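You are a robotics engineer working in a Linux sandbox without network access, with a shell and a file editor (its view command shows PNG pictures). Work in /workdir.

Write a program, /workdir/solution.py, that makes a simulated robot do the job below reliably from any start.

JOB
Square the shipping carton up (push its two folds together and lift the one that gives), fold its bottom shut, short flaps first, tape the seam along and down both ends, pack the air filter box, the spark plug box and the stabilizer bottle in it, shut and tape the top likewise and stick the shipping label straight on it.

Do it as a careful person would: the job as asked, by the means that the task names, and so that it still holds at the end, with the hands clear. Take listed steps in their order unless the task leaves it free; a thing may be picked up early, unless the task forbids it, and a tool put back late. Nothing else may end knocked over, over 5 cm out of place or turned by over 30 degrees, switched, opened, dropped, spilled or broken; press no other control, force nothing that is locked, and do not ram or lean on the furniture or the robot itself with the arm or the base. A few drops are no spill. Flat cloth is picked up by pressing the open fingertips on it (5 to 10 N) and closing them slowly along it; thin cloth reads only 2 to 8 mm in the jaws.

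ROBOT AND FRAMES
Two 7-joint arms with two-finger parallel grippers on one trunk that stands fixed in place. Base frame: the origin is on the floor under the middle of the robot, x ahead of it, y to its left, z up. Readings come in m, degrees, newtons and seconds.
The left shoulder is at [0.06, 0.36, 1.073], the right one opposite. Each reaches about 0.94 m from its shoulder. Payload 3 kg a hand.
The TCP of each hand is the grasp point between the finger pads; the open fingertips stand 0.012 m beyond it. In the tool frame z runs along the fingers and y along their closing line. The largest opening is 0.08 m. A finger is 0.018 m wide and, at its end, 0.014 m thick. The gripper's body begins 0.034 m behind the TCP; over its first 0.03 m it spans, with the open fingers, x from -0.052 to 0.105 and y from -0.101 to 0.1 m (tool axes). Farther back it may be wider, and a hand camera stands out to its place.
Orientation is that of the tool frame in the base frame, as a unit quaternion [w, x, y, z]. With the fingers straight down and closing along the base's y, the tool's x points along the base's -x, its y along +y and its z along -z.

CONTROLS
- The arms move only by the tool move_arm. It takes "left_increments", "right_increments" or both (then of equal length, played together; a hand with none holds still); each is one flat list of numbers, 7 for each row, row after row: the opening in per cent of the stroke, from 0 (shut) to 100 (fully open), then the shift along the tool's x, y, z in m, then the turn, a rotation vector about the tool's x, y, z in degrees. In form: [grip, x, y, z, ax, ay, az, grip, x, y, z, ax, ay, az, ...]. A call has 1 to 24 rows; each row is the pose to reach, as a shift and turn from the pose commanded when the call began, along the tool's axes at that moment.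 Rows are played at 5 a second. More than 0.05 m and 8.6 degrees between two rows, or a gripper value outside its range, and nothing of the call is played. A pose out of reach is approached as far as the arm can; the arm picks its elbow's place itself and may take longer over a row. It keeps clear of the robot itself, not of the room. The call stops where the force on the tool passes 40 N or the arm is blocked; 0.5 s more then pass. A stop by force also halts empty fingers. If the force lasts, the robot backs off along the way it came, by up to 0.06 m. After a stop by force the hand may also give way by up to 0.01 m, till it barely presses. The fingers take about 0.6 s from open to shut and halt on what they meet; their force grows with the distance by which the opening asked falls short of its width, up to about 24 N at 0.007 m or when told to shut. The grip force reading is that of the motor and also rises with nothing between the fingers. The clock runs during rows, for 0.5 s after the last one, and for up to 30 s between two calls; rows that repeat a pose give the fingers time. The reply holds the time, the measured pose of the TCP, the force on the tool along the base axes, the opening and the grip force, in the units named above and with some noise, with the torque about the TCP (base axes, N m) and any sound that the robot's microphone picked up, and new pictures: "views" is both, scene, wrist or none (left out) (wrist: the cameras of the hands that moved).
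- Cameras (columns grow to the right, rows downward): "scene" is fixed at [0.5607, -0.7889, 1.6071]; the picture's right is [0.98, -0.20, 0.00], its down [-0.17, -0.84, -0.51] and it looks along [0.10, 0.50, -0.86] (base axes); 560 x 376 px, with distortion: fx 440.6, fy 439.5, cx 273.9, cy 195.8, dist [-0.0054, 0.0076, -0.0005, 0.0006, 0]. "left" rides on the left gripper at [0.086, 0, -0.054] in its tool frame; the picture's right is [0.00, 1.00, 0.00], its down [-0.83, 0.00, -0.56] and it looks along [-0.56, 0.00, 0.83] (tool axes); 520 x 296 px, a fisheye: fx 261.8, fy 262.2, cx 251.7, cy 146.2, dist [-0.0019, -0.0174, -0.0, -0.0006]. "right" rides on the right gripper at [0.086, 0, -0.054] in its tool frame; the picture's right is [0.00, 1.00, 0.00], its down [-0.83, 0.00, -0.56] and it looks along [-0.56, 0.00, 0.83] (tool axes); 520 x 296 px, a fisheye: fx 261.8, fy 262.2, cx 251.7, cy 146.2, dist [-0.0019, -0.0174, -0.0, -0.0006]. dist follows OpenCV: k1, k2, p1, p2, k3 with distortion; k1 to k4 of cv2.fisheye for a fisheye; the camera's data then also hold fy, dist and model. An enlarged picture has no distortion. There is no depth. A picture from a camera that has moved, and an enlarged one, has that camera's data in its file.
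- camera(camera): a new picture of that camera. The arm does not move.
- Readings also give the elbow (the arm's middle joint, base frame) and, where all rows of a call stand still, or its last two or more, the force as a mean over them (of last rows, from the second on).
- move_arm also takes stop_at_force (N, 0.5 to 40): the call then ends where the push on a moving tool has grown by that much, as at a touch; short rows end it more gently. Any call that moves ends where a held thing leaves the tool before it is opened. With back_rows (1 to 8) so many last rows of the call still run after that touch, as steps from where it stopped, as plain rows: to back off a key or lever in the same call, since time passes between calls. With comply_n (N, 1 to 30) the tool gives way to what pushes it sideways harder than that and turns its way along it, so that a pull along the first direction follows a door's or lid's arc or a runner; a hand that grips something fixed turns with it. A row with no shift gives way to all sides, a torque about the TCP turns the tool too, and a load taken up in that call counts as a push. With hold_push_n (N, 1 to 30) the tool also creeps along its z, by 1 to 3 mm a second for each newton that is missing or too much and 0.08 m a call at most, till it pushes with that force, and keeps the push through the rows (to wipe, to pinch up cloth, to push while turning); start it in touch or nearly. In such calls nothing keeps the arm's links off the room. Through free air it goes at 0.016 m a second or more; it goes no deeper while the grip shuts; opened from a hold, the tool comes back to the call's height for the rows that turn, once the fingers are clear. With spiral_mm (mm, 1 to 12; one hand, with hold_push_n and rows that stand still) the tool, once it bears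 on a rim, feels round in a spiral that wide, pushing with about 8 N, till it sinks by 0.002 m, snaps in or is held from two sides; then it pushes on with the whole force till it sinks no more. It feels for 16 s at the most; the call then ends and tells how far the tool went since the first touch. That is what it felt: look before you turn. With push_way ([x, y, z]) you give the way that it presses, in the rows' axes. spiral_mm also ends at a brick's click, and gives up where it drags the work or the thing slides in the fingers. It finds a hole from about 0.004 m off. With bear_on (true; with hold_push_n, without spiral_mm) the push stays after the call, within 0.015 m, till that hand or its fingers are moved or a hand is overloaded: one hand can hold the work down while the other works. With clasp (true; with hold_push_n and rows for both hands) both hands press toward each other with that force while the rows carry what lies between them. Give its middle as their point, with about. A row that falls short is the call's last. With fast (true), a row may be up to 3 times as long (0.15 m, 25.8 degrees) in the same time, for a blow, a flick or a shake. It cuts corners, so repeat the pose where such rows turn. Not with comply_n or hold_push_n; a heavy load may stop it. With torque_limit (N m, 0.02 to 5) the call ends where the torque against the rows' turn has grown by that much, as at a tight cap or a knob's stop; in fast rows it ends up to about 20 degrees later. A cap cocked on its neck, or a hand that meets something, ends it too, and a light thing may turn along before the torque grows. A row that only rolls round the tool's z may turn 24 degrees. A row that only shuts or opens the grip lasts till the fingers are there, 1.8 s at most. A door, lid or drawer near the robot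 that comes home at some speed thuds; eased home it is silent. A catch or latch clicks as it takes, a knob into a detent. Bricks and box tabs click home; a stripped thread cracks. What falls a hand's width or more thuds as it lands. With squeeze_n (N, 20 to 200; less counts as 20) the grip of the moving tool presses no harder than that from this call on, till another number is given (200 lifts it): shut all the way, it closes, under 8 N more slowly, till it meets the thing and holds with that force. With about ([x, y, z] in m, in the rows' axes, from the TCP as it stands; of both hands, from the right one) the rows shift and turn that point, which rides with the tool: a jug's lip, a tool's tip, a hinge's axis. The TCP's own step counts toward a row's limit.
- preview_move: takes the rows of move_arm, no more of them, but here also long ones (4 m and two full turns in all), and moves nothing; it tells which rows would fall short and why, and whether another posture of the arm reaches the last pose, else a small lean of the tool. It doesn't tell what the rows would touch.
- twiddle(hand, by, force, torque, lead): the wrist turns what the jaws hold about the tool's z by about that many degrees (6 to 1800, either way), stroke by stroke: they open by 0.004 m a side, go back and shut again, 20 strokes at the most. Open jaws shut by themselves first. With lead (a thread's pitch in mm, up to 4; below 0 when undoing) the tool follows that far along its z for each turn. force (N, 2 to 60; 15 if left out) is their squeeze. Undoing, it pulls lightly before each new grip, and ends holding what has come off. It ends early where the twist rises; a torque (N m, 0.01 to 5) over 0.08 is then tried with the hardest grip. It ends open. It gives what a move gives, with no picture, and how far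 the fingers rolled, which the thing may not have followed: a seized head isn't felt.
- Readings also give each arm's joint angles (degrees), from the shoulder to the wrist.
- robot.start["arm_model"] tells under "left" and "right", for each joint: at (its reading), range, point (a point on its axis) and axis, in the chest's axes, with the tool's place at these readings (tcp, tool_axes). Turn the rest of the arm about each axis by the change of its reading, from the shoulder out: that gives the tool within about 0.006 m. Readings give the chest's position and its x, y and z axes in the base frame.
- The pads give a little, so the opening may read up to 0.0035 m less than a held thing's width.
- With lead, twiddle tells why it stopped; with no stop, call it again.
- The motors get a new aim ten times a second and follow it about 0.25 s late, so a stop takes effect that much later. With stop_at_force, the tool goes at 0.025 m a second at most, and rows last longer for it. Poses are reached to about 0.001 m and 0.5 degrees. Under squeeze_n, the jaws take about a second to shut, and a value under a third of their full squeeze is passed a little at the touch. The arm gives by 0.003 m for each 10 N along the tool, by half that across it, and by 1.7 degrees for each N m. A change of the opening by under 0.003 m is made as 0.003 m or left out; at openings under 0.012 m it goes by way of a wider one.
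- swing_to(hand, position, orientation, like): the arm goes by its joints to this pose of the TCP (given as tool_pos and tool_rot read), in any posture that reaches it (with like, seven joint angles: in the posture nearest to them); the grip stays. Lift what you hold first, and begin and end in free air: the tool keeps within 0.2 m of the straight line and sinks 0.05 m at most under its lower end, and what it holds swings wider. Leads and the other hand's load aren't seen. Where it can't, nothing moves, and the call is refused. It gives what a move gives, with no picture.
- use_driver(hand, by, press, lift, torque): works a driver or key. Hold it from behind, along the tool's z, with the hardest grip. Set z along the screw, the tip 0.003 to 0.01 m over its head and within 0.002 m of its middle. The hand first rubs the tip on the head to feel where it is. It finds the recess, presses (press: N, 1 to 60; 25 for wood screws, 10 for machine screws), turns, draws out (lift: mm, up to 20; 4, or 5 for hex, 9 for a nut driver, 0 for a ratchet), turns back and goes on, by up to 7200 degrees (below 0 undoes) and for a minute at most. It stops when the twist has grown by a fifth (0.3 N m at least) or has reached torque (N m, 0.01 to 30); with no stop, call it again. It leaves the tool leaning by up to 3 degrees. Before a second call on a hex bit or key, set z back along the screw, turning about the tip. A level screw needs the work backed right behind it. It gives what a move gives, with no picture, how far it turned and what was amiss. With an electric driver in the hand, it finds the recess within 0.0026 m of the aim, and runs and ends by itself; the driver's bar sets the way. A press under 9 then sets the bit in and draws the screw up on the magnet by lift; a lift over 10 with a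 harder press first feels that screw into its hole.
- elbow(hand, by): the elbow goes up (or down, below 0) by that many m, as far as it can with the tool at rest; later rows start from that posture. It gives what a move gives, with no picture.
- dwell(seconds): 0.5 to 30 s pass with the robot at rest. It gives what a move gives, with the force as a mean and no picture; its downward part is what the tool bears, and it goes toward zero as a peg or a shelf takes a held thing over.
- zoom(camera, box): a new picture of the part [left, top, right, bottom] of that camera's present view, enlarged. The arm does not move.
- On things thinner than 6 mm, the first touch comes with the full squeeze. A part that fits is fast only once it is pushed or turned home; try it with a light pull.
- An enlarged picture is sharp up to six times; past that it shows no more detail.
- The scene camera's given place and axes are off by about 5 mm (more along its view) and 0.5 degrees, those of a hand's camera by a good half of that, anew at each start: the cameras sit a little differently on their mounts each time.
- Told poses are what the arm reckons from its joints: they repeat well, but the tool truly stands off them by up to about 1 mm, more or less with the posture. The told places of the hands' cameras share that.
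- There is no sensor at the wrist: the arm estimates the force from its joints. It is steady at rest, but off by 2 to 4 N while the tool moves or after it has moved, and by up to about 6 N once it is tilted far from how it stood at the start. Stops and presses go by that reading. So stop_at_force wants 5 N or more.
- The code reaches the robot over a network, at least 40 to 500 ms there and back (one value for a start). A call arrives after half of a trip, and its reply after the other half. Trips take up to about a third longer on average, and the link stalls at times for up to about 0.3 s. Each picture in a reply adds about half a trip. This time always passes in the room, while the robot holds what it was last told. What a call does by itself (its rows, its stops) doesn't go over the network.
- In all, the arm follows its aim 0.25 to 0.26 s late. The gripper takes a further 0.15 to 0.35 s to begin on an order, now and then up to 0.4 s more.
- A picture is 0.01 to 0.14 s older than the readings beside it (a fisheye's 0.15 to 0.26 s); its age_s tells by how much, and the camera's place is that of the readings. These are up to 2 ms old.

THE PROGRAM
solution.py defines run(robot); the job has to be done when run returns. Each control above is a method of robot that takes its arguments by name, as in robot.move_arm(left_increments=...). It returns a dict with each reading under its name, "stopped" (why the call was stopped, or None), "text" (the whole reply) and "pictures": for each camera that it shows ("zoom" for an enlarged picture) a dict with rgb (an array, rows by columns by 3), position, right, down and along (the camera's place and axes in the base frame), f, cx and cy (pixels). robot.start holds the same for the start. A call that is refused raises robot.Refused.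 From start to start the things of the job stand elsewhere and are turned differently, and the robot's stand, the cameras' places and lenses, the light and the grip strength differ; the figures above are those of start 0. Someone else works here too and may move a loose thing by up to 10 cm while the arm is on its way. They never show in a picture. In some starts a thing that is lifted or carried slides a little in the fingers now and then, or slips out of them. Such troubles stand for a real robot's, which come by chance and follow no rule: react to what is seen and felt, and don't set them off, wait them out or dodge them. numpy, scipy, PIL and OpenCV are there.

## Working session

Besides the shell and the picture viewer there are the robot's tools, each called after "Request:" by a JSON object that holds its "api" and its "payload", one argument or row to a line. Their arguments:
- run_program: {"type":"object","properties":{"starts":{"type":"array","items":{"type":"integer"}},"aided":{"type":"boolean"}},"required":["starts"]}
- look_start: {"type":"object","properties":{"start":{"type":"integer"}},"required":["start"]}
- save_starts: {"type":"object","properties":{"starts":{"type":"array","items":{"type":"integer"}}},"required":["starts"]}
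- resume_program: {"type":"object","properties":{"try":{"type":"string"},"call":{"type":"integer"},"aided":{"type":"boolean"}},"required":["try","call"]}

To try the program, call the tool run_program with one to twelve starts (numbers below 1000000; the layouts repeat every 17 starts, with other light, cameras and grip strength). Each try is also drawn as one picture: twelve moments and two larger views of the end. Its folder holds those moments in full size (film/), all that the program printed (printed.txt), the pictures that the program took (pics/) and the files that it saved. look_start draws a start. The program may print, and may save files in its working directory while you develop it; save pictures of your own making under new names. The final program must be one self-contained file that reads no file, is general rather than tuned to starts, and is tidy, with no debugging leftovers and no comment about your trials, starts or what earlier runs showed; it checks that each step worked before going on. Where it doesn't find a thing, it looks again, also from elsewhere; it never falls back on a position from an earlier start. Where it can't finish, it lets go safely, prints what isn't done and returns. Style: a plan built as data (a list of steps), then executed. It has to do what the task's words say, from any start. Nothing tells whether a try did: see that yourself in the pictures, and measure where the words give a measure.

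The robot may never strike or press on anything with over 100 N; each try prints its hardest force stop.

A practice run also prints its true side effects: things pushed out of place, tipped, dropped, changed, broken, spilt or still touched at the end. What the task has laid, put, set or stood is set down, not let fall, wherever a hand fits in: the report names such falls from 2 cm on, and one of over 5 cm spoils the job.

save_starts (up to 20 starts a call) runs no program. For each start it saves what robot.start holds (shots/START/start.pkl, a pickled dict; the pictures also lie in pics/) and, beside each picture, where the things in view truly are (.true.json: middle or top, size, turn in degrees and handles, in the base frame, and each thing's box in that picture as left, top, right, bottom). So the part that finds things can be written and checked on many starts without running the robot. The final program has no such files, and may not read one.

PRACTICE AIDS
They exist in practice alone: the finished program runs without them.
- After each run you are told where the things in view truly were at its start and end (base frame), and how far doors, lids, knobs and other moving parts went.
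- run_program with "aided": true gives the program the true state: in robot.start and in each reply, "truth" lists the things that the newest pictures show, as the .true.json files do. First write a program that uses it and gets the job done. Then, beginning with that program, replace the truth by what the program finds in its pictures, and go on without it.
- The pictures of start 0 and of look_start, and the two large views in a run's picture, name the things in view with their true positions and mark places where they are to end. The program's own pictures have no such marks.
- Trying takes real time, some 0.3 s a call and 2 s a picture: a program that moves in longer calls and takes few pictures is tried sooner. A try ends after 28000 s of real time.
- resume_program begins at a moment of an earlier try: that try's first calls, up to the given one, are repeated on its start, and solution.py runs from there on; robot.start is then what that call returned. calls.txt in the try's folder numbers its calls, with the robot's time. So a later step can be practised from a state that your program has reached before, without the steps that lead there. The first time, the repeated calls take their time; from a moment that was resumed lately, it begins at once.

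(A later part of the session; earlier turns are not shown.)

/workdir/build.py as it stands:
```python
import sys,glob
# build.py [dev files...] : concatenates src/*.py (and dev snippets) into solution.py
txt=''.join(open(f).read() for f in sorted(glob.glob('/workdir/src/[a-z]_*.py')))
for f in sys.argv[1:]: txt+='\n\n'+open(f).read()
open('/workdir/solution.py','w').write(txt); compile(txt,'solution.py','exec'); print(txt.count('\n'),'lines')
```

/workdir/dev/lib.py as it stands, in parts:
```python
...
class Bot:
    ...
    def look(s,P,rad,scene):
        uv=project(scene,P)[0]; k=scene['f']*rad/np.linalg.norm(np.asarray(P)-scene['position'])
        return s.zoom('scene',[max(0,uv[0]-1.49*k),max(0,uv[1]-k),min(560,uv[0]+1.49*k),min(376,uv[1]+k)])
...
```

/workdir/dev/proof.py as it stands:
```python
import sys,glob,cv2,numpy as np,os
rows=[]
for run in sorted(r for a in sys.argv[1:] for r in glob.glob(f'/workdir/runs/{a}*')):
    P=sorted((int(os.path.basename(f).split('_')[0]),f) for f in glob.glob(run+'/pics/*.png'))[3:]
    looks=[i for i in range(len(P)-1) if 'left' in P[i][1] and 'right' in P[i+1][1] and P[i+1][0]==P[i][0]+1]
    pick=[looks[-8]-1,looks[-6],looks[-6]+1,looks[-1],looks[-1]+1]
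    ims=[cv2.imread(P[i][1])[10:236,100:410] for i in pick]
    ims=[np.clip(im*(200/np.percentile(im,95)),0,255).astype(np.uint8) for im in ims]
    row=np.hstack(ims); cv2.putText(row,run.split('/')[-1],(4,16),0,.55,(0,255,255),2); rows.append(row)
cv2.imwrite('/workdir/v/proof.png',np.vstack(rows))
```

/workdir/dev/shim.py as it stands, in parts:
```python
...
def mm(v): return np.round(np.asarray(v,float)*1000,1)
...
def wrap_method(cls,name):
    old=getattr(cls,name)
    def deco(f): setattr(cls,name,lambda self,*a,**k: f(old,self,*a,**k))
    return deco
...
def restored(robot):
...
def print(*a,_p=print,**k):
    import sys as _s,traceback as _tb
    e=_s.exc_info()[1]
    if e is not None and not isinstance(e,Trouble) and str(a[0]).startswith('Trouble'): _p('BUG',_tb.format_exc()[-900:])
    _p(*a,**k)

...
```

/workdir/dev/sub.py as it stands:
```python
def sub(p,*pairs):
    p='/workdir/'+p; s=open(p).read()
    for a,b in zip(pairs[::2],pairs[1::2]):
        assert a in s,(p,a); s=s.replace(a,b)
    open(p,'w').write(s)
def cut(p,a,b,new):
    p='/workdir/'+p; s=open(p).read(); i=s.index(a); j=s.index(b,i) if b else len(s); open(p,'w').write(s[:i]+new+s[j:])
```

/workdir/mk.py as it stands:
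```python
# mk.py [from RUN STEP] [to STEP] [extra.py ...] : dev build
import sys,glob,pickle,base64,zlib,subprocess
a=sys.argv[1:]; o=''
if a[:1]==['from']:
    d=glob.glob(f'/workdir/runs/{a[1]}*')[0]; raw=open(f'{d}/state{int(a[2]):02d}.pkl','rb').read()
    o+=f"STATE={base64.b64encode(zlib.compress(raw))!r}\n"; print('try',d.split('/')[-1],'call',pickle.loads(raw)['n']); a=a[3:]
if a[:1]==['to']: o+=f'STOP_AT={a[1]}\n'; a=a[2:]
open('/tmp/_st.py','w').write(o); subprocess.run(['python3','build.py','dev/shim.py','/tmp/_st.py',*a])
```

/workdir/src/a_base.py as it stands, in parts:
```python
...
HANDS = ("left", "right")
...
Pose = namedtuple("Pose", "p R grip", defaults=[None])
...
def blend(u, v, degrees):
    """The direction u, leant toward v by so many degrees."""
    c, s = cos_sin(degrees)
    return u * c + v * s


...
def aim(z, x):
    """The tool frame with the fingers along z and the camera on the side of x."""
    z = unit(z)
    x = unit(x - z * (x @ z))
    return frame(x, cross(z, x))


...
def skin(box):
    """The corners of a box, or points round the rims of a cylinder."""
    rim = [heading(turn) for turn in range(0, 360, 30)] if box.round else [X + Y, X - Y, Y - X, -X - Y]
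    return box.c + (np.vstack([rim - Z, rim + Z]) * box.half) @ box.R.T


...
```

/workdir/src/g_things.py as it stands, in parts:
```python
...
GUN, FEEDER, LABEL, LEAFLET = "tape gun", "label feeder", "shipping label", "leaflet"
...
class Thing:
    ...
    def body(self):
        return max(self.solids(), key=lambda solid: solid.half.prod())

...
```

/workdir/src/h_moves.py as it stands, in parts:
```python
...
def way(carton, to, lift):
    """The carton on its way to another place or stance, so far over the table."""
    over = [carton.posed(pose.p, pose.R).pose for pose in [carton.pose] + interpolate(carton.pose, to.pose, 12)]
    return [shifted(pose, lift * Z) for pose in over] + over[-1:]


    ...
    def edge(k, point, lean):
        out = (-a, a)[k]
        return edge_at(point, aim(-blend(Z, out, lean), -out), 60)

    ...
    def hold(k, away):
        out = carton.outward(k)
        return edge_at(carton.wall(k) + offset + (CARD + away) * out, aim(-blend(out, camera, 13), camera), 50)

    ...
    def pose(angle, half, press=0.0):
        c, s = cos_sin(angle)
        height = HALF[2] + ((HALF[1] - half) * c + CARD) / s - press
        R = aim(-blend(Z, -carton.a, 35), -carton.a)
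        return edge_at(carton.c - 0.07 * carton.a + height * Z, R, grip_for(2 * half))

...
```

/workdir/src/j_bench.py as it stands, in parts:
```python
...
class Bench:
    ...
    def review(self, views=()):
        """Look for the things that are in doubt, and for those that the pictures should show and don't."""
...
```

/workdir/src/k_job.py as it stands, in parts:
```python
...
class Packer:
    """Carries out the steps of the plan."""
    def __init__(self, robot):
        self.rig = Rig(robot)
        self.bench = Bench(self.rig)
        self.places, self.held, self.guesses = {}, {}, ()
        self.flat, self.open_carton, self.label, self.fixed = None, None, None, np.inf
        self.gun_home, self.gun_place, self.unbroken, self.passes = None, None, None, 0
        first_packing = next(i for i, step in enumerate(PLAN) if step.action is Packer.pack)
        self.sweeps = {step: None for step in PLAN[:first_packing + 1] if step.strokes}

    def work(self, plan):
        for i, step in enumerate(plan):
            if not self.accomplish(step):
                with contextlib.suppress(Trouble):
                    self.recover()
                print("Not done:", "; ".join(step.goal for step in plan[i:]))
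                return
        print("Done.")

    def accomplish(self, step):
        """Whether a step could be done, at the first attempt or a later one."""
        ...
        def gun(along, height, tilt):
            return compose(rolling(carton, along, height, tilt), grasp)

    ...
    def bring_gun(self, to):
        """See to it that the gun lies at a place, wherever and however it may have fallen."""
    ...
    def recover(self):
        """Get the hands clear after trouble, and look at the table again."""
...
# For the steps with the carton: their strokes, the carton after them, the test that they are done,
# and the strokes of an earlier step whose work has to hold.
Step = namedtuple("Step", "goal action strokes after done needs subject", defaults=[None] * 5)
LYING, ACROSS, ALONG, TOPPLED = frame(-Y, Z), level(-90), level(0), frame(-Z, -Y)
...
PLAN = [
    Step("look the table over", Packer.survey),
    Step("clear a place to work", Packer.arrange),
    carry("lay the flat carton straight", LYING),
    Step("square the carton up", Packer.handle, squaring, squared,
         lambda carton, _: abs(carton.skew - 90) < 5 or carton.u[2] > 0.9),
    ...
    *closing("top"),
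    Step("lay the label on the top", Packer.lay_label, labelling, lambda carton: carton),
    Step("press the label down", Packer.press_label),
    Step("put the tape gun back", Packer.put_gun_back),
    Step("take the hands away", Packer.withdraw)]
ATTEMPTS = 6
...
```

```bash
cd /workdir; python3 dev/proof.py 118_; python3 dev/walls.py 118_
```

```text
118_start80 0.7 tails mm [58, 61]
118_start81 0.77 tails mm [58, 56]
118_start82 0.66 tails mm [60, 55]
118_start84 0.7 tails mm [56, 58]
118_start86 0.41 tails mm [35, 86]
118_start87 0.64 tails mm [61, 61]
```

View /workdir/v/proof.png

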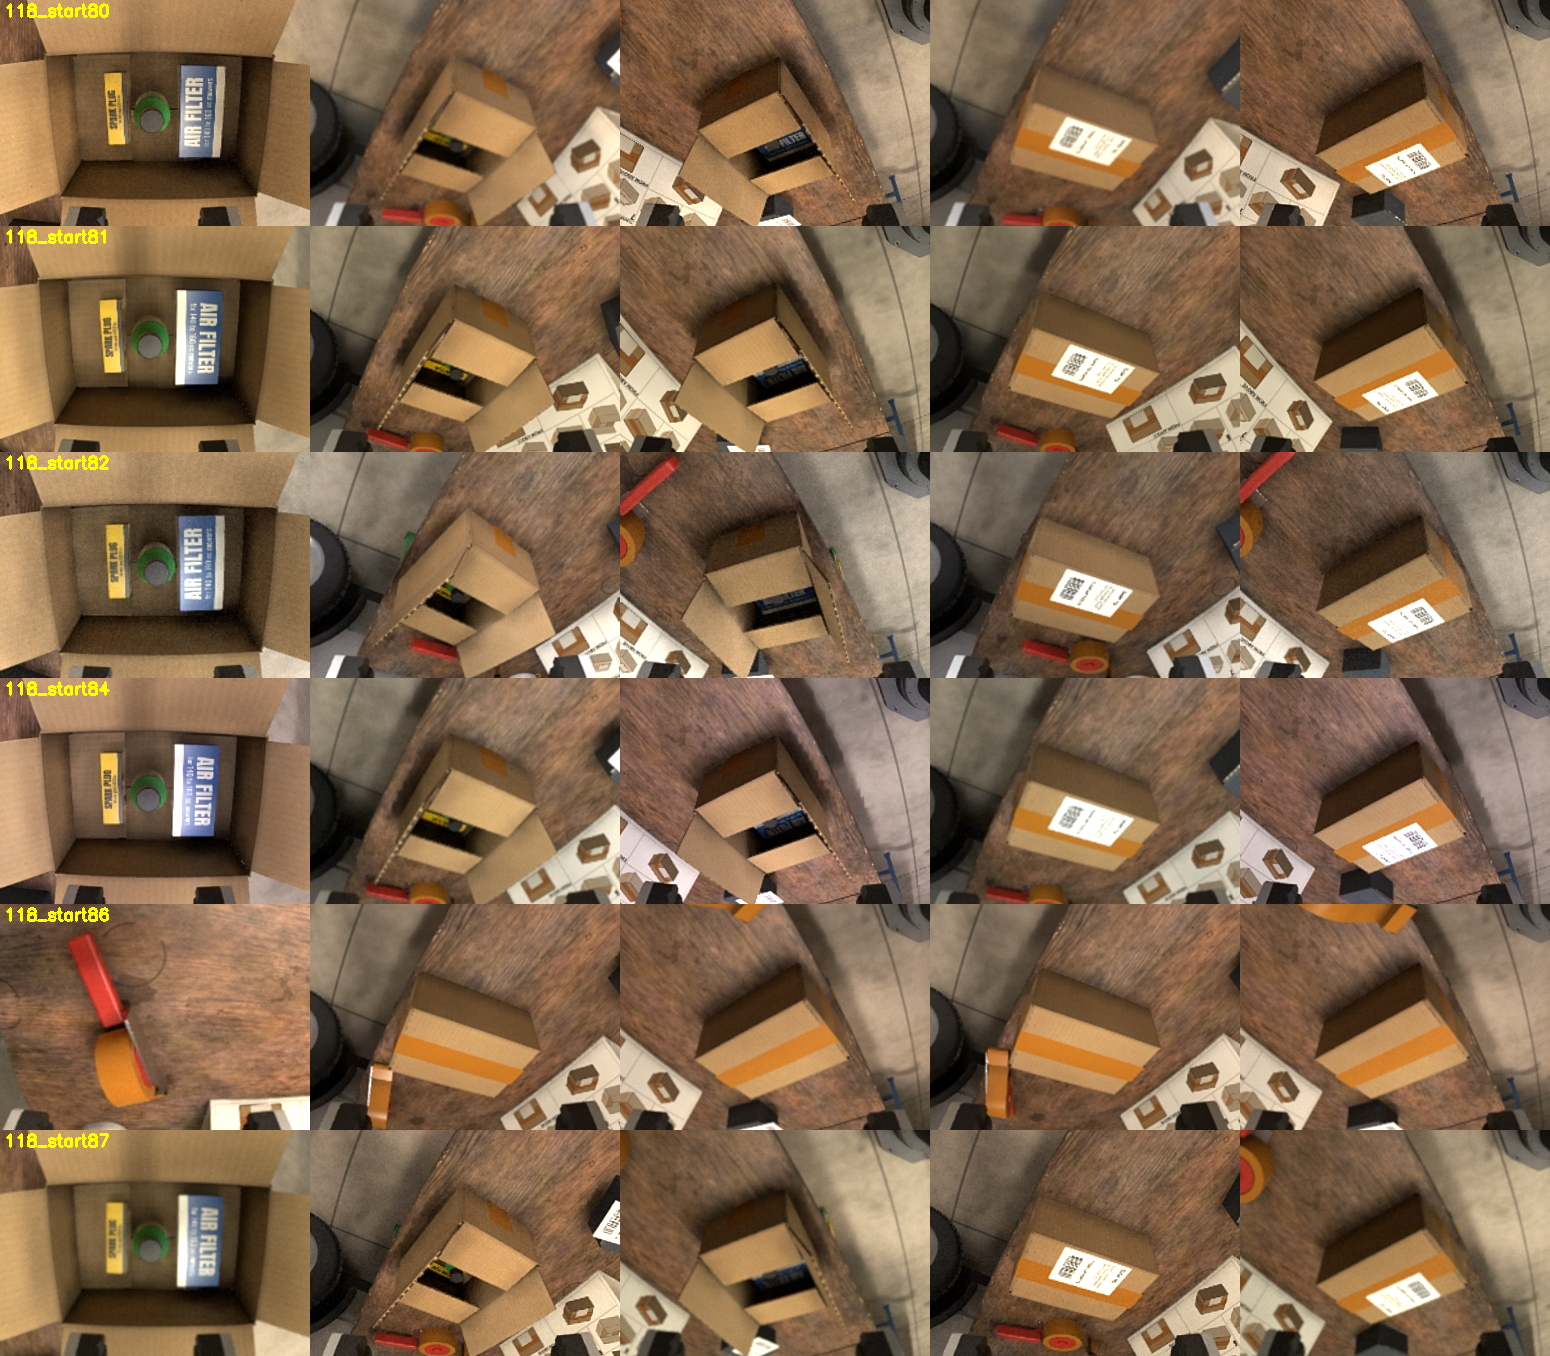

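```bash
cd /workdir && grep -n "^def toppling" -A12 src/h_moves.py; grep -n "^def by_the_tail" -B4 -A8 src/h_moves.py; grep -n "^def laying_gun" -A12 src/h_moves.py; sed -n 8,50p src/g_things.py | cut -c1-200; python3 - <<'E'
import cv2,numpy as np,glob,os
P=sorted((int(os.path.basename(f).split('_')[0]),f) for f in glob.glob('runs/118_start86/pics/*right.png'))
P=[p for p in P if p[0]>480]; print([p[0] for p in P])
ims=[]
for n,f in P[:30]:
    im=cv2.resize(cv2.imread(f),(312,178),interpolation=cv2.INTER_AREA); cv2.putText(im,str(n),(4,16),0,.55,(0,255,255),2); ims.append(im)
cv2.imwrite('v/a.png',np.vstack([np.hstack(ims[i:i+5]) for i in range(0,30,5)]))
E
```

```text
253:def toppling(gun, way, lean, camera):
254-    """The shut fingers push over the gun that stands on edge."""
255-    top = gun.body().c + 0.046 * Z
256-    return [Pose(top + on * way + up * Z, aim(-blend(Z, camera, lean), camera), 0)
257-            for on, up in ((-0.055, 0.05), (-0.055, 0), (0.035, 0), (0.035, 0.05))]
258-
259-
260-def touches(thing):
261-    """Ways to press on a thing with the fingertips: over its middle or a box's ends, from plumb to far aslant."""
262-    body, heights = thing.body(), np.arange(TABLE + 0.13, TABLE, -0.0005)[:, None] * Z
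263-    ends = [0] if body.round else np.array([0, 1, -1]) * (body.half[0] - 0.013)
264-    may_roll, yaw = body.round and abs(body.R[2, 2]) < 0.5, bearing(body.R[:, 2])
265-    for lean, end, about, turn in itertools.product((0, 14, 30, 45, 60), ends, *[range(0, 360, 30)] * 2):
231-# The hand leans so far that the handle all but touches its camera: so the heavy gun cannot droop in the jaws.
232-GUN_GRASP = Pose(np.array([-0.041, -0.0155, 0.004]), aim(-blend(Z, -X, 17), -X), 0)
233-
234-
235:def by_the_tail(gun, lean, side):
236-    """The hand over the end of the gun's handle and leaning away from the roller; side 1 turns its camera toward that."""
237-    ahead = unit(at_height(gun.R[:, 0], 0))
238-    return Pose(gun.p + gun.R @ [-0.135, -0.0155, 0] + 0.004 * Z, aim(-blend(Z, -ahead, lean), side * ahead), 70)
239-
240-
241-TAIL_GRASPS = (-1, 20), (-1, 0), (-1, -15), (1, 20), (1, 0), (1, 40)
242-HANGING_GUN = np.array([depth * blend(Z, X, angle) + aside * Y
243-                        for depth in (0.17, 0.28) for angle in (-30, 0, 30) for aside in (-0.05, 0.05)])
246:def laying_gun(gun, side):
247-    """The hand sets the hanging gun on its roller and lets it down flat."""
248-    ahead = gun.R[:, 0]
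249-    return [gripping(shifted(by_the_tail(gun, 20 + angle / 3, side), 0.29 * (ahead + blend(-ahead, Z, angle))), 0)
250-            for angle in (85, 70, 55, 40, 25, 12, 3)]
251-
252-
253-def toppling(gun, way, lean, camera):
254-    """The shut fingers push over the gun that stands on edge."""
255-    top = gun.body().c + 0.046 * Z
256-    return [Pose(top + on * way + up * Z, aim(-blend(Z, camera, lean), camera), 0)
257-            for on, up in ((-0.055, 0.05), (-0.055, 0), (0.035, 0), (0.035, 0.05))]
258-
GUN, FEEDER, LABEL, LEAFLET = "tape gun", "label feeder", "shipping label", "leaflet"
LEAFLET_SLOPE = blend(X, Z, 62)
FARTHEST = 0.97  # beyond this x stands the leaflet, with pictures of the things on it
ROLLER, HANDLE = np.array([0.143, -0.053, 0.0]), 0.022  # the gun's roller, from its middle, and its handle's width
LIKELY, CERTAIN = 0.7, 1.15  # likenesses of a thing to what the pictures show

# solids, of which the first has the colour; stances as (axes, height); yaws to try;
# how far the thing's middle may lie from a spot of its colour
Kind = namedtuple("Kind", "solids paint stances yaws span", defaults=[0.03])


def white(r, g, b):
    return (b > 1.3) & (b > 0.78 * r)


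def orange(r, g, b):
    return (b < 0.33 * r) & (g < 0.72 * r)


KINDS = {
    AIR_FILTER: Kind([block(0 * X, UPRIGHT, 0.0575, 0.027, 0.016)], lambda r, g, b: b > 1.7 * r,
                     [(UPRIGHT, 0.016), (ON_EDGE, 0.027), (ON_END, 0.0575)], (0, 45, 90, 135)),
    SPARK_PLUG: Kind([block(0 * X, UPRIGHT, 0.045, 0.013, 0.013)], lambda r, g, b: (b < 0.42 * g) & (g > 0.72 * r),
                     [(UPRIGHT, 0.013), (ON_END, 0.045)], (0, 45, 90, 135)),
    BOTTLE: Kind([drum(-0.015 * Z, UPRIGHT, 0.021, 0.0245), drum(0.032 * Z, UPRIGHT, 0.0125, 0.0075)],
                 lambda r, g, b: (g > 1.3 * r) & (g > 1.2 * b),
                 [(UPRIGHT, 0.0395), (ON_END, 0.021)], range(0, 360, 45)),
    GUN: Kind([Box(np.array([-0.09, -0.0155, 0]), frame(Y, Z), np.array([0.012, 0.018, 0.063]), True),
               drum([0.036, 0.01, 0.0245], UPRIGHT, 0.038, 0.0005), drum([0.036, 0.01, -0.001], UPRIGHT, 0.0535, 0.025),
               drum(ROLLER, UPRIGHT, 0.0123, 0.026), block([0.015, -0.0055, -0.028], UPRIGHT, 0.053, 0.0285, 0.0008)],
              lambda r, g, b: (r > 2.1 * g) & (r > 2 * b) & (b > 0.6 * g),
              [(UPRIGHT, 0.029), (rot(Y, -3.8) @ frame(X, -Y), 0.027), (rot(Y, -6.5) @ ON_EDGE, 0.046),
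               (rot(Y, -20.5) @ frame(X, -Z), 0.05)], (0, 45, -45, 90, -90, 135, -135, 180), 0.11),
    FEEDER: Kind([block(0 * X, UPRIGHT, 0.057, 0.038, 0.0006), block([0.029, 0, -0.038], UPRIGHT, 0.053, 0.058, 0.037)],
                 white, [(UPRIGHT, 0.075)], (-45, 0, 45)),
    LABEL: Kind([block(0 * X, UPRIGHT, 0.057, 0.038, 0.0002)], white, [(UPRIGHT, 0)], (0, 45, 90, 135)),
    LEAFLET: Kind([block(0 * X, frame(LEAFLET_SLOPE, Y), 0.1485, 0.21, 0.0005)], white,
                  [(UPRIGHT, 0.1485 * LEAFLET_SLOPE[2])], (0,), (0.12, 0.2))}


class Thing:
    """A rigid thing of a known kind, with its middle c and its axes M."""

[508, 510, 515, 519, 529, 531, 536, 538, 544, 546, 553, 555, 563, 565, 572, 574, 582, 584, 591, 593, 603, 613, 615, 623, 625, 632, 634, 642, 644, 651, 653, 661, 663, 670, 672, 680, 682, 691, 701, 703, 711, 713, 718, 720, 727, 730, 737, 739, 746, 748, 756, 758, 765, 767, 776, 787, 789, 796, 798, 803, 805, 813, 815, 822, 824, 831, 833, 841, 843, 850, 852, 861, 871, 873, 881, 883, 890, 892, 899, 901, 909, 911, 918, 920, 927, 929, 936, 938, 948, 958, 960, 967, 969, 976, 978, 986, 988, 995, 997, 1004, 1006, 1013, 1015, 1023, 1025, 1034]
```

View /workdir/v/a.png

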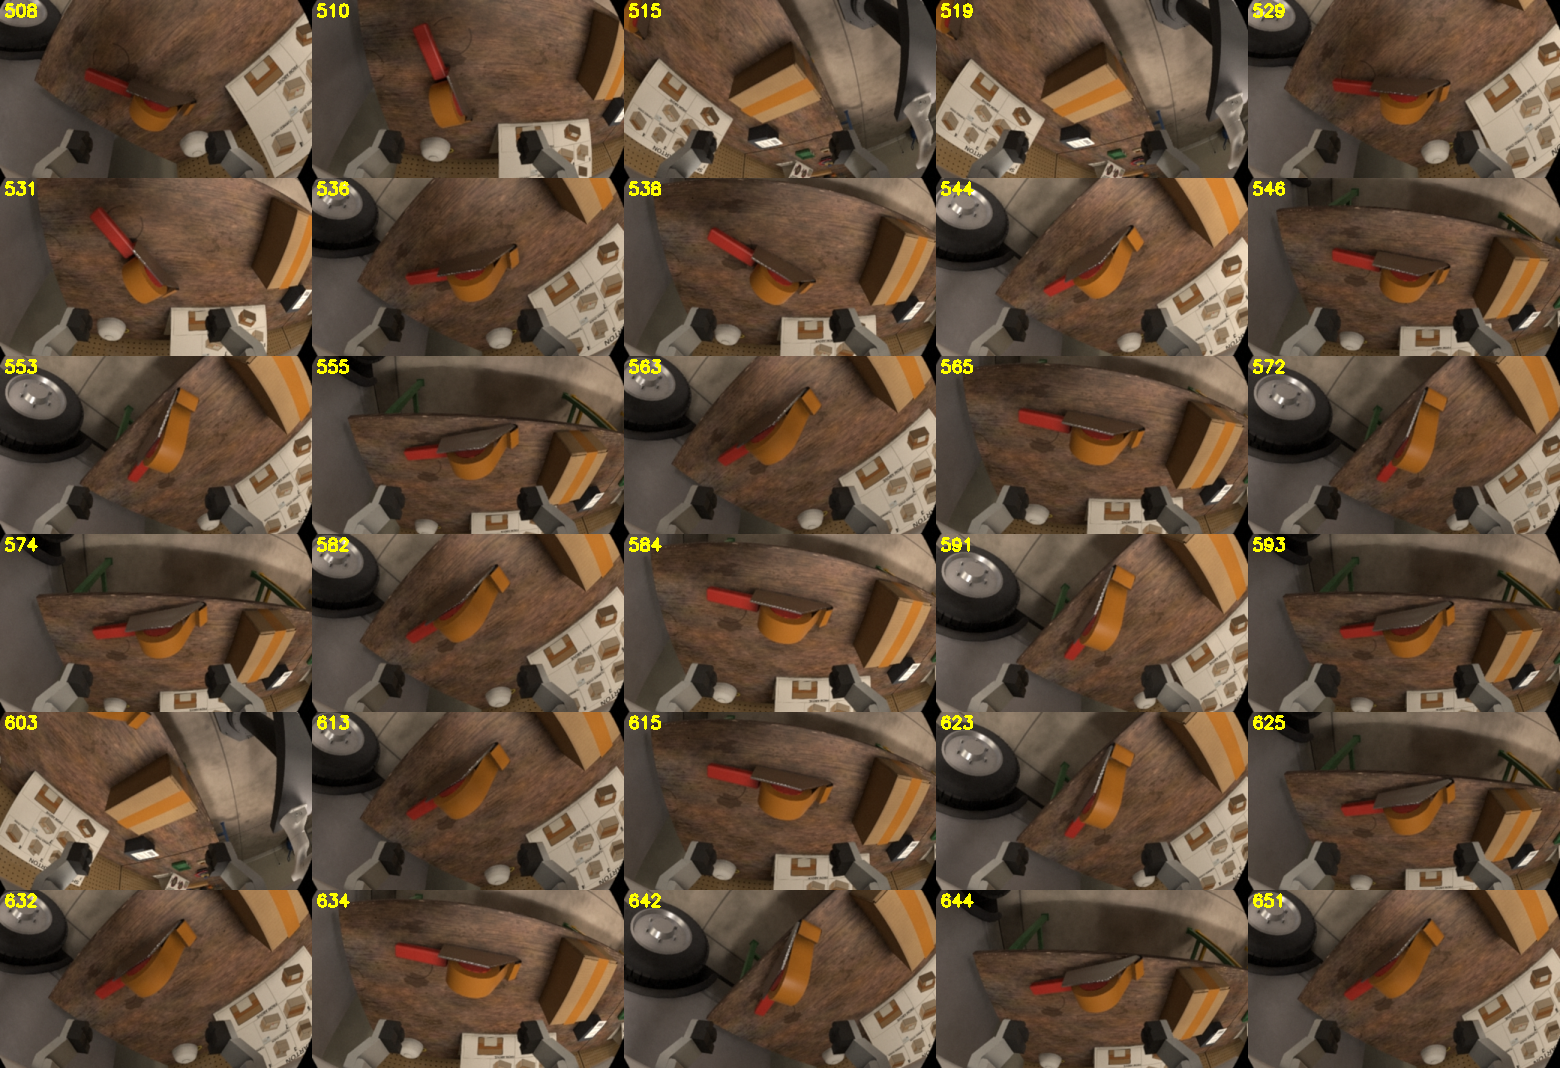

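```bash
cd /workdir && sed -n '/    def make_room/,/    def can_carry/p' src/k_job.py | cut -c1-200; grep -n "choose_places\|get_ready\|bring_gun" src/*.py | cut -c1-120; cat dev/shim.py | head -70; head -30 /tmp/exp.py
```

```text
    def make_room(self, points, margin):
        for name in self.near(points, margin):
            self.move_good(name, HANDS, [points])

    def take(self, hand, name, grasp, lift=0.06, squeeze=GENTLE, then=()):
        rig, bench = self.rig, self.bench
        planned = compose(bench.things[name].pose, grasp.pose)
        bench.go(hand, shifted(planned, 0.07 * Z), [planned, *then])
        bench.doubted.add(name)
        require(bench.confirm(name, [bench.view(hand)]), f"the {name} is not where it was")
        pose = compose(bench.things[name].pose, grasp.pose)
        rig.move(**{hand: [shifted(pose, 0.06 * Z), shifted(pose, 0.025 * Z)]}, hold=0)
        require(not rig.move(**{hand: pose}, step=0.005, stop_at_force=9), f"the hand met something at the {name}")
        rig.set_grip(hand, 0, squeeze_n=squeeze)
        require(abs(rig.gap(hand) + 0.0015 - grasp.width) < 0.005, f"the {name} is not between the jaws")
        bench.doubted.remove(name)
        self.hold(hand, bench.things.pop(name), grasp)
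        rig.move(**{hand: shifted(rig.told[hand], lift * Z)}, step=0.012)

    def hold(self, hand, thing, grasp):
        """Note what a hand holds, and how."""
        self.held[hand] = thing.levelled() if thing.name in GOODS else thing, grasp
        self.rig.load[hand] = placed(placed(thing.skin(), inverse(thing.pose)), inverse(grasp.pose))

    def check_hold(self, hand):
        """See that a good is still held as it was taken."""
        thing, grasp = self.held[hand]
        if thing.name in GOODS:
            slide, grasp = seen_slide(self.bench.view(hand), self.rig.pose(hand), thing.name, grasp)
            if slide > 0.01:
                self.hold(hand, thing, grasp)
                raise Trouble(f"the {thing.name} has slid in the jaws")

    def put_by(self, hand):
        """Put what a hand holds back where it was, or as near as there is room for the way it is held."""
        (thing, grasp), boxes = self.held[hand], self.bench.obstacles()
        places = self.free_places(thing, boxes) if thing.name in GOODS else ()
        place = next((place for place in places if self.has_room(hand, place, grasp, boxes)
                      and self.reaches(hand, place, grasp, boxes)), thing)
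        self.put(hand, shifted(compose(place.pose, grasp.pose), 0.001 * Z))

    def put(self, hand, pose, above=0.08, rise=0.07, among_others=False):
        """Set down what a hand holds, with the hand at a pose and opening to that pose's grip."""
        rig, shut = self.rig, gripping(pose, 0)
        if above:
            self.bench.go(hand, shifted(shut, above * Z), [shut])
            self.check_hold(hand)
            rig.move(**{hand: shifted(shut, (0.04 if among_others else 0.018) * Z)}, hold=0)
        rig.move(**{hand: shut}, step=0.005, stop_at_force=6)
        require(not among_others or rig.told[hand].p[2] < pose.p[2] + 0.02, "something is in the way")
        rig.set_grip(hand, pose.grip)
        self.drop_from_mind(hand)
        rig.move(**{hand: shifted(rig.told[hand], rise * Z)}, hold=2)

    def drop_from_mind(self, hand):
        """Note that a hand no longer holds its thing, which is thought to be where it was let go."""
        thing, grasp = self.held.pop(hand)
        self.rig.load[hand] = NOTHING
        there = compose(self.rig.told[hand], inverse(grasp.pose))
        turn = bearing((there.R @ thing.M.T)[:, 0])
        self.bench.things[thing.name] = thing.moved(*(there.p - thing.c)[:2], turn)
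        self.bench.doubted.add(thing.name)

    def pack(self, step):
        bench, name = self.bench, step.subject
        if name not in bench.packed:
            self.get_ready(step)
            self.open_carton = bench.carton
            if not self.later_grasp(bench.things[name], ["right"]):
                self.move_good(name, ["right"])
            grasp = self.later_grasp(bench.things[name], ["right"], (), 0.007) or self.later_grasp(bench.things[name], ["right"])
            require(grasp, f"the {name} cannot be taken up")
            taken_at = compose(bench.things[name].pose, grasp.pose).p[2]
            self.take("right", name, grasp)
            pose = lowering(bench.carton, self.slot(name), taken_at)
            self.put("right", gripping(pose, grip_for(grasp.width + 0.014)), 0.18, 0.18, among_others=True)
            bench.review([bench.view("right")])
        require(name in bench.packed, f"the {name} is not in the carton")

    def slot(self, name):
        """Where to let a good go; the bottle needs the floor and goes where it is farthest from the boxes."""
        carton, slot = self.bench.carton, SLOTS[name]
        boxes = [solid for good in self.bench.packed.values() for solid in good.solids()]
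        alongs = np.arange(-0.019, 0.0195, 0.002) if name == BOTTLE else [slot.along]
        return slot._replace(along=max(alongs, key=lambda along: clearance(
            at_height(carton.c + along * carton.a, FLOOR + 0.01), boxes) - 0.1 * abs(along - slot.along)))

    # ---- the carton

    def play(self, strokes):
        rig, lift = self.rig, dict.fromkeys(HANDS, 0.0)
        for stroke in strokes:
            paths = {hand: [shifted(pose, lift[hand] * Z) for pose in path] for hand, path in zip(HANDS, stroke) if path}
            options = dict(squeeze_n=FIRM, **({"stop_at_force": stroke.limit} if stroke.limit else {}))
            require(not rig.move(**paths, step=stroke.step, turn=stroke.turn, hold=stroke.hold, **options), "the flaps jam")
            for hand in paths if stroke.gauge else ():
                lift[hand] = np.clip(placed(fingers(60), rig.pose(hand))[:, 2].min() - TABLE, -0.002, 0.002)

    def perform(self, strokes):
        """Take the hands to where some strokes begin, and play them."""
        paths = {hand: path_of(hand, strokes) for hand in HANDS if path_of(hand, strokes)}
        if len(paths) == 2:
            self.bench.go_both(paths)
        else:
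            (hand, path), = paths.items()
            self.bench.go(hand, path[0], path)
        self.play(strokes[1:])

    def get_ready(self, step):
        """See to it that what a step builds on still holds, and that the carton stands where the step is done."""
        self.choose_places()
        earlier = PLAN[:PLAN.index(step)][::-1]
        if step.needs:
            self.handle(next(other for other in earlier if other.strokes is step.needs))
        if step.strokes is not carrying and (self.bench.carton.skew < 12 or step.strokes is not squaring):
            placing = next(other for other in earlier if other.strokes is carrying)
            if not placing.done(self.bench.carton, self.outcome(placing, self.bench.carton), 2):
                self.handle(placing)

    def can_carry(self, carton, to):
src/k_job.py:111:    def choose_places(self):
src/k_job.py:113:        self.bring_gun(self.gun_place)
src/k_job.py:132:        self.choose_places()
src/k_job.py:331:            self.get_ready(step)
src/k_job.py:373:    def get_ready(self, step):
src/k_job.py:375:        self.choose_places()
src/k_job.py:405:        self.get_ready(step)
src/k_job.py:519:    def bring_gun(self, to):
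src/k_job.py:531:        self.bring_gun(self.gun_home)
src/k_job.py:536:            self.get_ready(step)
src/k_job.py:555:        self.get_ready(step)
import pickle as _pk, base64 as _b64, time as _time
np.set_printoptions(precision=4, suppress=True, linewidth=200)
TRUTH={}; FRESH={}; S=dict(n=0,rig=None,pic=None)
def log(*a):
    with open('log.txt','a') as f: print(f"[{S['n']} {S['rig'].reading['clock']:.0f}s]" if S['rig'] else '',*a,file=f)
def record(tag,**kw):
    with open('rec.pkl','ab') as f: f.write(_pk.dumps(dict(tag=tag,n=S['n'],**kw)))
def mm(v): return np.round(np.asarray(v,float)*1000,1)
def cst(k): return dict(c=k.c,M=k.M,flaps=k.flaps,far_flaps=k.far_flaps,skew=k.skew) if k else None
def tst(d): return {n:(t.c,t.M) for n,t in d.items()}
def _take(r):
    t=r.get('truth')
    if t:
        if isinstance(t,dict): t=t.get('things',[])
        FRESH.clear(); FRESH.update({x['name'].replace('shipping carton ',''):x for x in t}); TRUTH.update(FRESH)
def wrap_method(cls,name):
    old=getattr(cls,name)
    def deco(f): setattr(cls,name,lambda self,*a,**k: f(old,self,*a,**k))
    return deco
@wrap_method(Rig,'call')
def _(old,self,control,**a):
    S['rig']=self; r=old(self,control,**a); S['n']+=1; _take(r)
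    for l in r['text'].splitlines():
        if l.startswith('heard'): log('   **',l)
    if r.get('stopped'): log('   STOP',r['stopped'],[self.force(h).round() for h in HANDS])
    if control=='swing_to': log('   swing',a['hand'],np.round(a['like']),'->',self.joints(a['hand']).round())
    if control=='camera': S['pic']=r['pictures'][a['camera']]
    with open('trace.txt','a') as f:
        print(S['n'],f"{self.reading['clock']:.1f}",control[:4],*(f"| {h[0]} {self.pose(h).p.round(4)} F{self.force(h).round().astype(int)} g{self.gap(h)*1000:.1f}/{self.reading[h+'_grasp_force']:.0f} q{self.joints(h).round().astype(int)}" for h in HANDS),file=f)
    return r
def show(g,tag=''):
    log(tag,*(f" | {h[0]} e{np.round((g.pose(h).p-g.told[h].p)*1000)} {g.miss(h)[1]:.1f} F{g.force(h).round(0)} g{g.gap(h)*1000:.1f} q{g.joints(h).round().astype(int)}" for h in HANDS))
@wrap_method(Bench,'view')
def _(old,self,hand,*a,**k):
    v=old(self,hand,*a,**k); g=self.rig
    record('pic',hand=hand,pic={k:(np.asarray(x) if k=='rgb' else x) for k,x in S['pic'].items()},told={h:(*g.pose(h)[:2],g.told[h].grip) for h in HANDS},gap=g.gap(hand),truth=[dict(t) for t in FRESH.values()],
           mount=self.mounts[hand].copy(),carton=cst(self.carton),things=tst(self.things))
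    return v
def carton_error(k):
    W=np.array([s.c for s in k.solids()[:4]]); T=[np.array(FRESH[n]['centre']) for n in ('shipping carton','back wall','left wall','right wall') if n in FRESH]
    o=f"c{k.c.round(4)} a{k.a.round(2)} yaw{k.yaw:.1f} u{k.u.round(1)} skew{k.skew:.0f} fl{k.flaps.round()}"
    if T:
        E=np.array([W[np.linalg.norm(W-t,axis=1).argmin()]-t for t in T]); o+=f" ERR{mm(E.mean(0))} max{mm(np.linalg.norm(E,axis=1).max())}"
        if 'shipping carton' in FRESH: o+=f" tyaw{FRESH['shipping carton']['yaw']} tilt{FRESH['shipping carton']['tilt']}"
    return o+' '+' '.join(f"{''.join(w[0] for w in n.split())}={t['now']:.0f}" for n,t in sorted(FRESH.items()) if 'now' in t)
def thing_error(t):
    n={GUN:'red tape gun',FEEDER:'shipping label'}.get(t.name,t.name); x=FRESH.get(n)
    return f"{t.name} c{t.c.round(4)} yaw{bearing(t.M[:,0]):.0f}"+(f" ERR{mm(t.c-x['centre'])} tyaw{x['yaw']} tilt{x['tilt']}" if x and 'centre' in x else '')
_fc=fitted_carton
def fitted_carton(views,carton,*a,**k):
    r=_fc(views,carton,*a,**k); S.setdefault('sh',[]).append(round(float(r[0]),2)); return r
@wrap_method(Bench,'look')
def _(old,self,*g,**k):
    record('look',guesses=[cst(x) for x in g]); S['sh']=[]
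    try: return old(self,*g,**k)
    finally: log('   look',S['sh'][:1],max(S['sh'],default=0),len(S['sh']),carton_error(self.carton))
@wrap_method(Bench,'seek')
def _(old,self,name,*a,**k):
    n=S['n']; old(self,name,*a,**k)
    if S['n']>n or name in self.doubted: log('   sought','PACKED'*(name in self.packed),thing_error(self.things.get(name) or self.packed[name]))
@wrap_method(Bench,'survey')
def _(old,self):
    old(self); FRESH.update(TRUTH); log('   flat',carton_error(self.carton),'front',round(self.front,3),'wall',round(self.walls[0].c[1]+.105,3)); [log('     ',thing_error(t)) for t in self.things.values()]; log('   mounts',self.mounts)
@wrap_method(Bench,'confirm')
def _(old,self,name,views,*a,**k):
    before=self.things[name].c; r=old(self,name,views,*a,**k); t=self.things[name]
    log('   confirm',r,f"{t.likeness([v.behind(self.obstacles(name)) for v in views]):.2f} moved{mm(t.c-before)}",thing_error(t)); return r
@wrap_method(Packer,'take')
def _(old,self,hand,name,*a,**k):
    log('   take',hand,name); old(self,hand,name,*a,**k); log('   taken gap',mm(self.rig.gap(hand)),self.rig.reading[hand+'_grasp_force'])
@wrap_method(Packer,'shove')
def _(old,self,way,thing,to):
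    R=way[1][0].R; old(self,way,thing,to); t=self.bench.things[thing.name]
    print('shove',thing.name,way[0],'lean',round(np.degrees(np.arccos(-R[2,2]))),'y_z',R[2,1].round(2),'asked',mm(to.c-thing.c)[:2],'got',mm(t.c-thing.c)[:2],'turn',round(wrap(bearing(t.M[:,0])-bearing(thing.M[:,0]),180)),'z',t.c[2].round(3),'F',S.get('F'))
@wrap_method(Rig,'move')
def _(old,self,*a,**k):
    r=old(self,*a,**k)
    if k.get('step')==0.005 and k.get('hold')==2: S['F']=[self.force(h).round() for h in HANDS if h in k]
    return r
def run(robot):
    P,i=restored(robot); b=P.bench
    for h in HANDS: P.rig.settle(h)
    b.doubted.add(SPARK_PLUG); b.review()
    P.drag(SPARK_PLUG)
    for lean,side,shift in ((45,0,(-.02,-.05)),(60,0,(0,-.05)),(45,1,(0,.05)),(30,1,(0,-.05)),(0,0,(0,.05)),(60,0,(0.0,.04))):
        t=b.things[SPARK_PLUG]; s=np.array([*shift,0])
        ps=(p for p in touches(t) if abs(np.degrees(np.arccos(-p.R[2,2]))-lean)<2 and (abs(p.R[2,1])>.3)==bool(side))
        way=P.free_way(SPARK_PLUG,(drawing(p,s) for p in ps))
        if way:
            try: P.shove(way,t,t.moved(*shift,0))
            except Trouble as e: print('T',e); P.recover()
        else: print('no way',lean,side)
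```

```bash
cd /workdir && sed -n 1,100p src/j_bench.py | cut -c1-170; awk '$1>=462 && $1<=490' runs/118_start86/calls.txt | tr '\n' ';'; ls runs/118_start86/pics | grep png | sort -n | awk -F_ '$1>485 && $1<532' | tr '\n' ' '
```

```text
# ---------------------------------------------------------------- keeping track of the table

PARKED = {"left": Pose(np.array([0.42, 0.42, 1.08]), DOWN, 100), "right": Pose(np.array([0.42, -0.62, 1.08]), DOWN, 100)}
# x, y, z and twist of the stops from which each hand's camera surveys the table
SURVEY = {"right": [(0.53, -0.33, 1.08, 0), (0.64, -0.15, 1.02, -70), (0.68, -0.52, 1.02, 70), (0.62, -0.56, 1.0, 0)],
          "left": [(0.56, -0.22, 1.03, 15), (0.66, -0.06, 1.02, -80), (0.64, 0.06, 1.0, 0)]}
SURE_OF_CARTON = 0.42


def looking(target, towards, distance, dip):
    """The hand whose camera looks at a target from so far, toward a bearing and down by an angle."""
    R = aim(blend(heading(towards), -Z, dip + 34), -heading(towards))
    return Pose(target - distance * blend(heading(towards), -Z, dip) - R @ CAMERA, R, 100)


class Bench:
    """What is known of the table, kept up to date with the hands' cameras."""

    def __init__(self, rig):
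        self.rig = rig
        self.mounts = {hand: np.zeros(6) for hand in HANDS}
        self.carton, self.front, self.walls = None, None, []
        self.things, self.packed = {}, {}
        self.doubted, self.unwatched = set(), {LEAFLET}

    def solids(self, *without):
        return [solid._replace(half=np.maximum(solid.half, 0.007))
                for name, thing in self.things.items() if name not in without for solid in thing.solids()]

    def obstacles(self, *without):
        return self.solids(*without) + self.walls + (self.carton.bulk() if self.carton else [])

    def park(self, hand):
        if np.linalg.norm(self.rig.told[hand].p - PARKED[hand].p) > 0.01:
            self.rig.travel(hand, PARKED[hand], self.obstacles())

    def go(self, hand, pose, then=()):
        """Take one hand to a pose, after parking the other one if that is in its way."""
        points = [self.rig.outline(hand, stage) for stage in densify([pose, *then])]
        beyond = (pose.p[1] - self.rig.told[OTHER[hand]].p[1]) * (1 if hand == "right" else -1)
        if beyond > -0.15 or clearance(np.vstack(points), self.rig.other_hand(hand)) < 0.04:
            self.park(OTHER[hand])
        self.rig.travel(hand, pose, self.obstacles(), then)

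    def go_both(self, paths, boxes=()):
        """Take both hands to where their paths begin; the right one first if it is on the left one's side."""
        crossed = self.rig.told["right"].p[1] > paths["left"][0].p[1] - 0.22
        for hand in HANDS[::-1] if crossed else HANDS:
            self.rig.travel(hand, paths[hand][0], self.obstacles() + list(boxes), paths[hand][1:])

    def view(self, hand, pose=None):
        if pose:
            self.go(hand, pose)
        picture = self.rig.call("camera", camera=hand)["pictures"][hand]
        return View(picture, gripping(self.rig.pose(hand), grip_for(self.rig.gap(hand))), self.mounts[hand],
                    self.rig.other_hand(hand))

    def survey(self):
        """Find the flat carton, the table's edges and the other things, and how the cameras sit on the hands."""
        self.carton, self.things = None, {}
        offset = np.random.default_rng(int(self.rig.reading["clock"])).uniform(-0.03, 0.03, 3) * [1, 1, 0]
        views = []
        for hand, stops in SURVEY.items():
            self.park(OTHER[hand])
            views += [self.view(hand, Pose(np.array(stop[:3]) + offset, level(stop[3]) @ DOWN, 100)) for stop in stops]
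        _, flat = find_carton(views, [lying(SHARED + [0.04, -0.07, 0], -90, 2)], (0.16, 0.22), 50)
        flat = lying(flat.c, flat.yaw, 2)

        def model(v):
            self.mounts["left"][:], self.mounts["right"][:] = v[3:9], v[9:]
            return flat.moved(*v[:3]).solids()

        best = fit(views, model, np.zeros(15), [0.02, 0.02, 5] + ([0.003] * 3 + [0.0055] * 3) * 2,
                   reaches=(9, 7, 5, 3, 2, 2), noise=4)
        shares = [agreement([view], model(best)) for view in views]
        require(all(share > 0.35 for share, count in shares if count > 60), "the flat carton is not clearly seen")
        self.carton = flat.moved(*best[:3])
        self.front = table_front([view.behind(self.carton.solids()) for view in views])
        self.walls = [right_wall(views)]
        likeness, leaflet = find(LEAFLET, views, [np.array([1.05, -0.3, TABLE + 0.04])])
        if likeness > LIKELY:
            self.things[LEAFLET] = leaflet
        for name in (FEEDER, GUN, *GOODS):
            self.seek(name, views)

    def confirm(self, name, views):
        """Whether the pictures show a thing about where it is thought to be; its place is then corrected."""
        likeness, match = find_nearby([view.behind(self.obstacles(name)) for view in views], self.things[name])
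        if likeness > LIKELY:
            self.things[name] = match
        return likeness > LIKELY

    def locate(self, name, views, thorough=False):
        """Whether the pictures show a thing in the open carton or anywhere on the table; if thorough, also propped up."""
        if not views or self.is_inside(name, views):
            return bool(views)
        views = [view.behind(self.obstacles(name)) for view in views]
        likeness, match = find_nearby(views, self.things[name]) if name in self.things else (0, None)
462 1172.2 s camera;463 1174.6 s move_arm;464 1176.3 s move_arm;465 1176.4 s camera;466 1176.8 s camera;467 1180.3 s move_arm;468 1180.5 s camera;469 1183.6 s move_arm;470 1183.7 s camera;471 1189.2 s move_arm;472 1192.3 s move_arm;473 1196.9 s move_arm;474 1199.6 s move_arm;475 1199.8 s camera;476 1202.9 s move_arm;477 1203.0 s camera;478 1225.3 s move_arm;479 1228.6 s move_arm;480 1233.2 s move_arm;481 1235.9 s move_arm;482 1236.1 s camera;483 1239.2 s move_arm;484 1239.3 s camera;485 1262.0 s move_arm;486 1265.0 s move_arm;487 1269.6 s move_arm;488 1272.6 s move_arm;489 1272.7 s camera;490 1275.8 s move_arm;508_right.png 510_right.png 514_left.png 515_right.png 518_left.png 519_right.png 521_left.png 523_left.png 529_right.png 531_right.png 
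```

```bash
cd /workdir && python3 - <<'E'
exec(open('dev/sub.py').read())
sub('src/h_moves.py','''    """The shut fingers push over the gun that stands on edge."""
    top = gun.body().c + 0.046 * Z
    return [Pose(top + on * way + up * Z, aim(-blend(Z, camera, lean), camera), 0)
            for on, up in ((-0.055, 0.05), (-0.055, 0), (0.035, 0), (0.035, 0.05))]
''','''    """The shut fingers tip over the gun that stands on edge; they rise with its side, as a level push may only slide it."""
    return [Pose(gun.body().c + on * way + up * Z, aim(-blend(Z, camera, lean), camera), 0)
            for on, up in ((-0.05, 0.1), (-0.05, 0.031), (0.015, 0.068), (0.04, 0.068), (0.04, 0.11))]
''')
sub('src/k_job.py','''        for i, step in enumerate(plan):
            if not self.accomplish(step):
                with contextlib.suppress(Trouble):
                    self.recover()
                print("Not done:", "; ".join(step.goal for step in plan[i:]))
                return
        print("Done.")
''','''        undone = []
        for i, step in enumerate(plan):
            if not self.accomplish(step):
                with contextlib.suppress(Trouble):
                    self.recover()
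                undone.append(step)
                if not step.independent:
                    undone += plan[i + 1:]
                    break
        print("Not done: " + "; ".join(step.goal for step in undone) if undone else "Done.")
''',
'''        self.gun_home, self.gun_place, self.unbroken, self.passes = None, None, None, 0
''','''        self.gun_home, self.gun_place, self.gun_needed = None, None, True
        self.unbroken, self.passes = None, 0
''',
'''        self.bring_gun(self.gun_place)
        fixed =''','''        if self.gun_needed:
            self.bring_gun(self.gun_place)
        fixed =''',
'''        self.bring_gun(self.gun_home)
''','''        self.gun_needed = False
        self.bring_gun(self.gun_home)
''',
'''# and the strokes of an earlier step whose work has to hold.
Step = namedtuple("Step", "goal action strokes after done needs subject", defaults=[None] * 5)''',
'''# and the strokes of an earlier step whose work has to hold. No later step builds on an independent one.
Step = namedtuple("Step", "goal action strokes after done needs subject independent", defaults=[None] * 6)''',
'''    Step("lay the label on the top", Packer.lay_label, labelling, lambda carton: carton),
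    Step("press the label down", Packer.press_label),
    Step("put the tape gun back", Packer.put_gun_back),
''','''    Step("put the tape gun back", Packer.put_gun_back, independent=True),
    Step("lay the label on the top", Packer.lay_label, labelling, lambda carton: carton),
    Step("press the label down", Packer.press_label),
''')
E
sed -n '/^def restored/,$p' dev/shim.py | cut -c1-260; grep -n "def body" -A4 src/g_things.py; ls runs/*_start1/state2*.pkl runs/*_start35/state2*.pkl runs/*_start52/state2*.pkl 2>/dev/null | tr '\n' ' '
```

```text
def restored(robot):
    P=Packer(robot); S['rig']=P.rig; _take(robot.start)
    if not STATE: return P,0
    import zlib; st=_pk.loads(zlib.decompress(_b64.b64decode(STATE))); b=P.bench; S['n']=st['n']; K=lambda d: Carton(**d) if d else None
    for h in HANDS: b.mounts[h][:]=st['mounts'][h]; P.rig.told[h]=Pose(*st['told'][h])
    b.carton,b.front,P.open_carton=K(st['carton']),st['front'],K(st['open'])
    b.walls=[Box(*w) for w in st['walls']] if 'walls' in st else [block([0.6,-0.908-0.105,1.0],UPRIGHT,1.0,0.1,1.0)]
    b.things={n:Thing(n,*v) for n,v in st['things'].items()}; b.packed={n:Thing(n,*v) for n,v in st['packed'].items()}
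    P.places={PLAN[i]:K(d) for i,d in st['places'].items()}; P.sweeps={PLAN[i]:None if p is None else np.float64(p) for i,p in st['sweeps'].items()}
    P.flat=K(st.get('flat',st['carton'])); P.fixed=st['fixed'][:16] if np.ndim(st['fixed']) else np.inf
    P.gun_home,P.gun_place=[Thing(GUN,*st['guns'][k]) for k in 'hp'] if st.get('guns') else [b.things[GUN]]*2
    return P,st['i']
def run(robot):
    P,i=restored(robot)
    try: P.work(PLAN[i:])
    except SystemExit: pass

@wrap_method(Packer,'feel')
def _(old,self,*a,**k):
    r=old(self,*a,**k); log('   feel',mm(r[0]),round(r[1],1),'gap',mm(self.rig.gap('right'))); return r

_sg=seen_gun_grasp
def seen_gun_grasp(v,p):
    r=_sg(v,p); g=compose(p,inverse(r)); t=FRESH.get('red tape gun')
    log('   gun slide',mm(r.p-GUN_GRASP.p),'turn',np.degrees(to_vector(r.R@GUN_GRASP.R.T)).round(1),t and (mm(g.p-t['centre']),t['tilt'])); return r

def print(*a,_p=print,**k):
    import sys as _s,traceback as _tb
    e=_s.exc_info()[1]
    if e is not None and not isinstance(e,Trouble) and str(a[0]).startswith('Trouble'): _p('BUG',_tb.format_exc()[-900:])
    _p(*a,**k)

_ss=seen_slide
def seen_slide(v,p,name,g):
    r=_ss(v,p,name,g); log('   in jaws',name,mm(r[0]),round(angle_between(r[1].pose.R,g.pose.R))); return r
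83:    def body(self):
84-        return max(self.solids(), key=lambda solid: solid.half.prod())
85-
86-    def skin(self):
87-        return np.vstack([skin(solid) for solid in self.solids()])
runs/082_start1/state20.pkl runs/082_start1/state21.pkl runs/082_start1/state22.pkl runs/082_start1/state23.pkl runs/082_start1/state24.pkl runs/082_start1/state25.pkl runs/099_start52/state20.pkl runs/099_start52/state21.pkl runs/099_start52/state22.pkl runs/099_start52/state23.pkl runs/099_start52/state24.pkl runs/099_start52/state25.pkl runs/099_start52/state26.pkl 
```

Request:
{"api": "save_starts", "payload": {
  "starts": [86]
}}

```text
shots/86: start.pkl, pics/000_scene.true.json, pics/000_right.true.json, pics/000_left.true.json
```

```bash
cd /workdir && cat > /tmp/exp.py <<'E'
@wrap_method(Packer,'shove')
def _(old,self,way,thing,to):
    R=way[1][0].R; old(self,way,thing,to); t=self.bench.things[thing.name]
    print('shove',len(way[1]),way[0],'asked',mm(to.c-thing.c)[:2],'got',mm(t.c-thing.c)[:2],'up',thing.M[2,2].round(1),t.M[2,2].round(1))
def run(robot):
    P,i=restored(robot); b=P.bench
    for h in HANDS: P.rig.told[h]=P.rig.pose(h)._replace(grip=100); b.mounts[h][:]=0
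    print(b.things[FEEDER].c,P.gun_home.c)
    b.doubted|={GUN,FEEDER}; b.review(); b.look(b.carton); P.fixed=b.things[FEEDER].skin()
    P.work(PLAN[i:])
E
python3 mk.py from 099_start52 23 /tmp/exp.py
```

```text
2596 lines
try 099_start52 call 435
```

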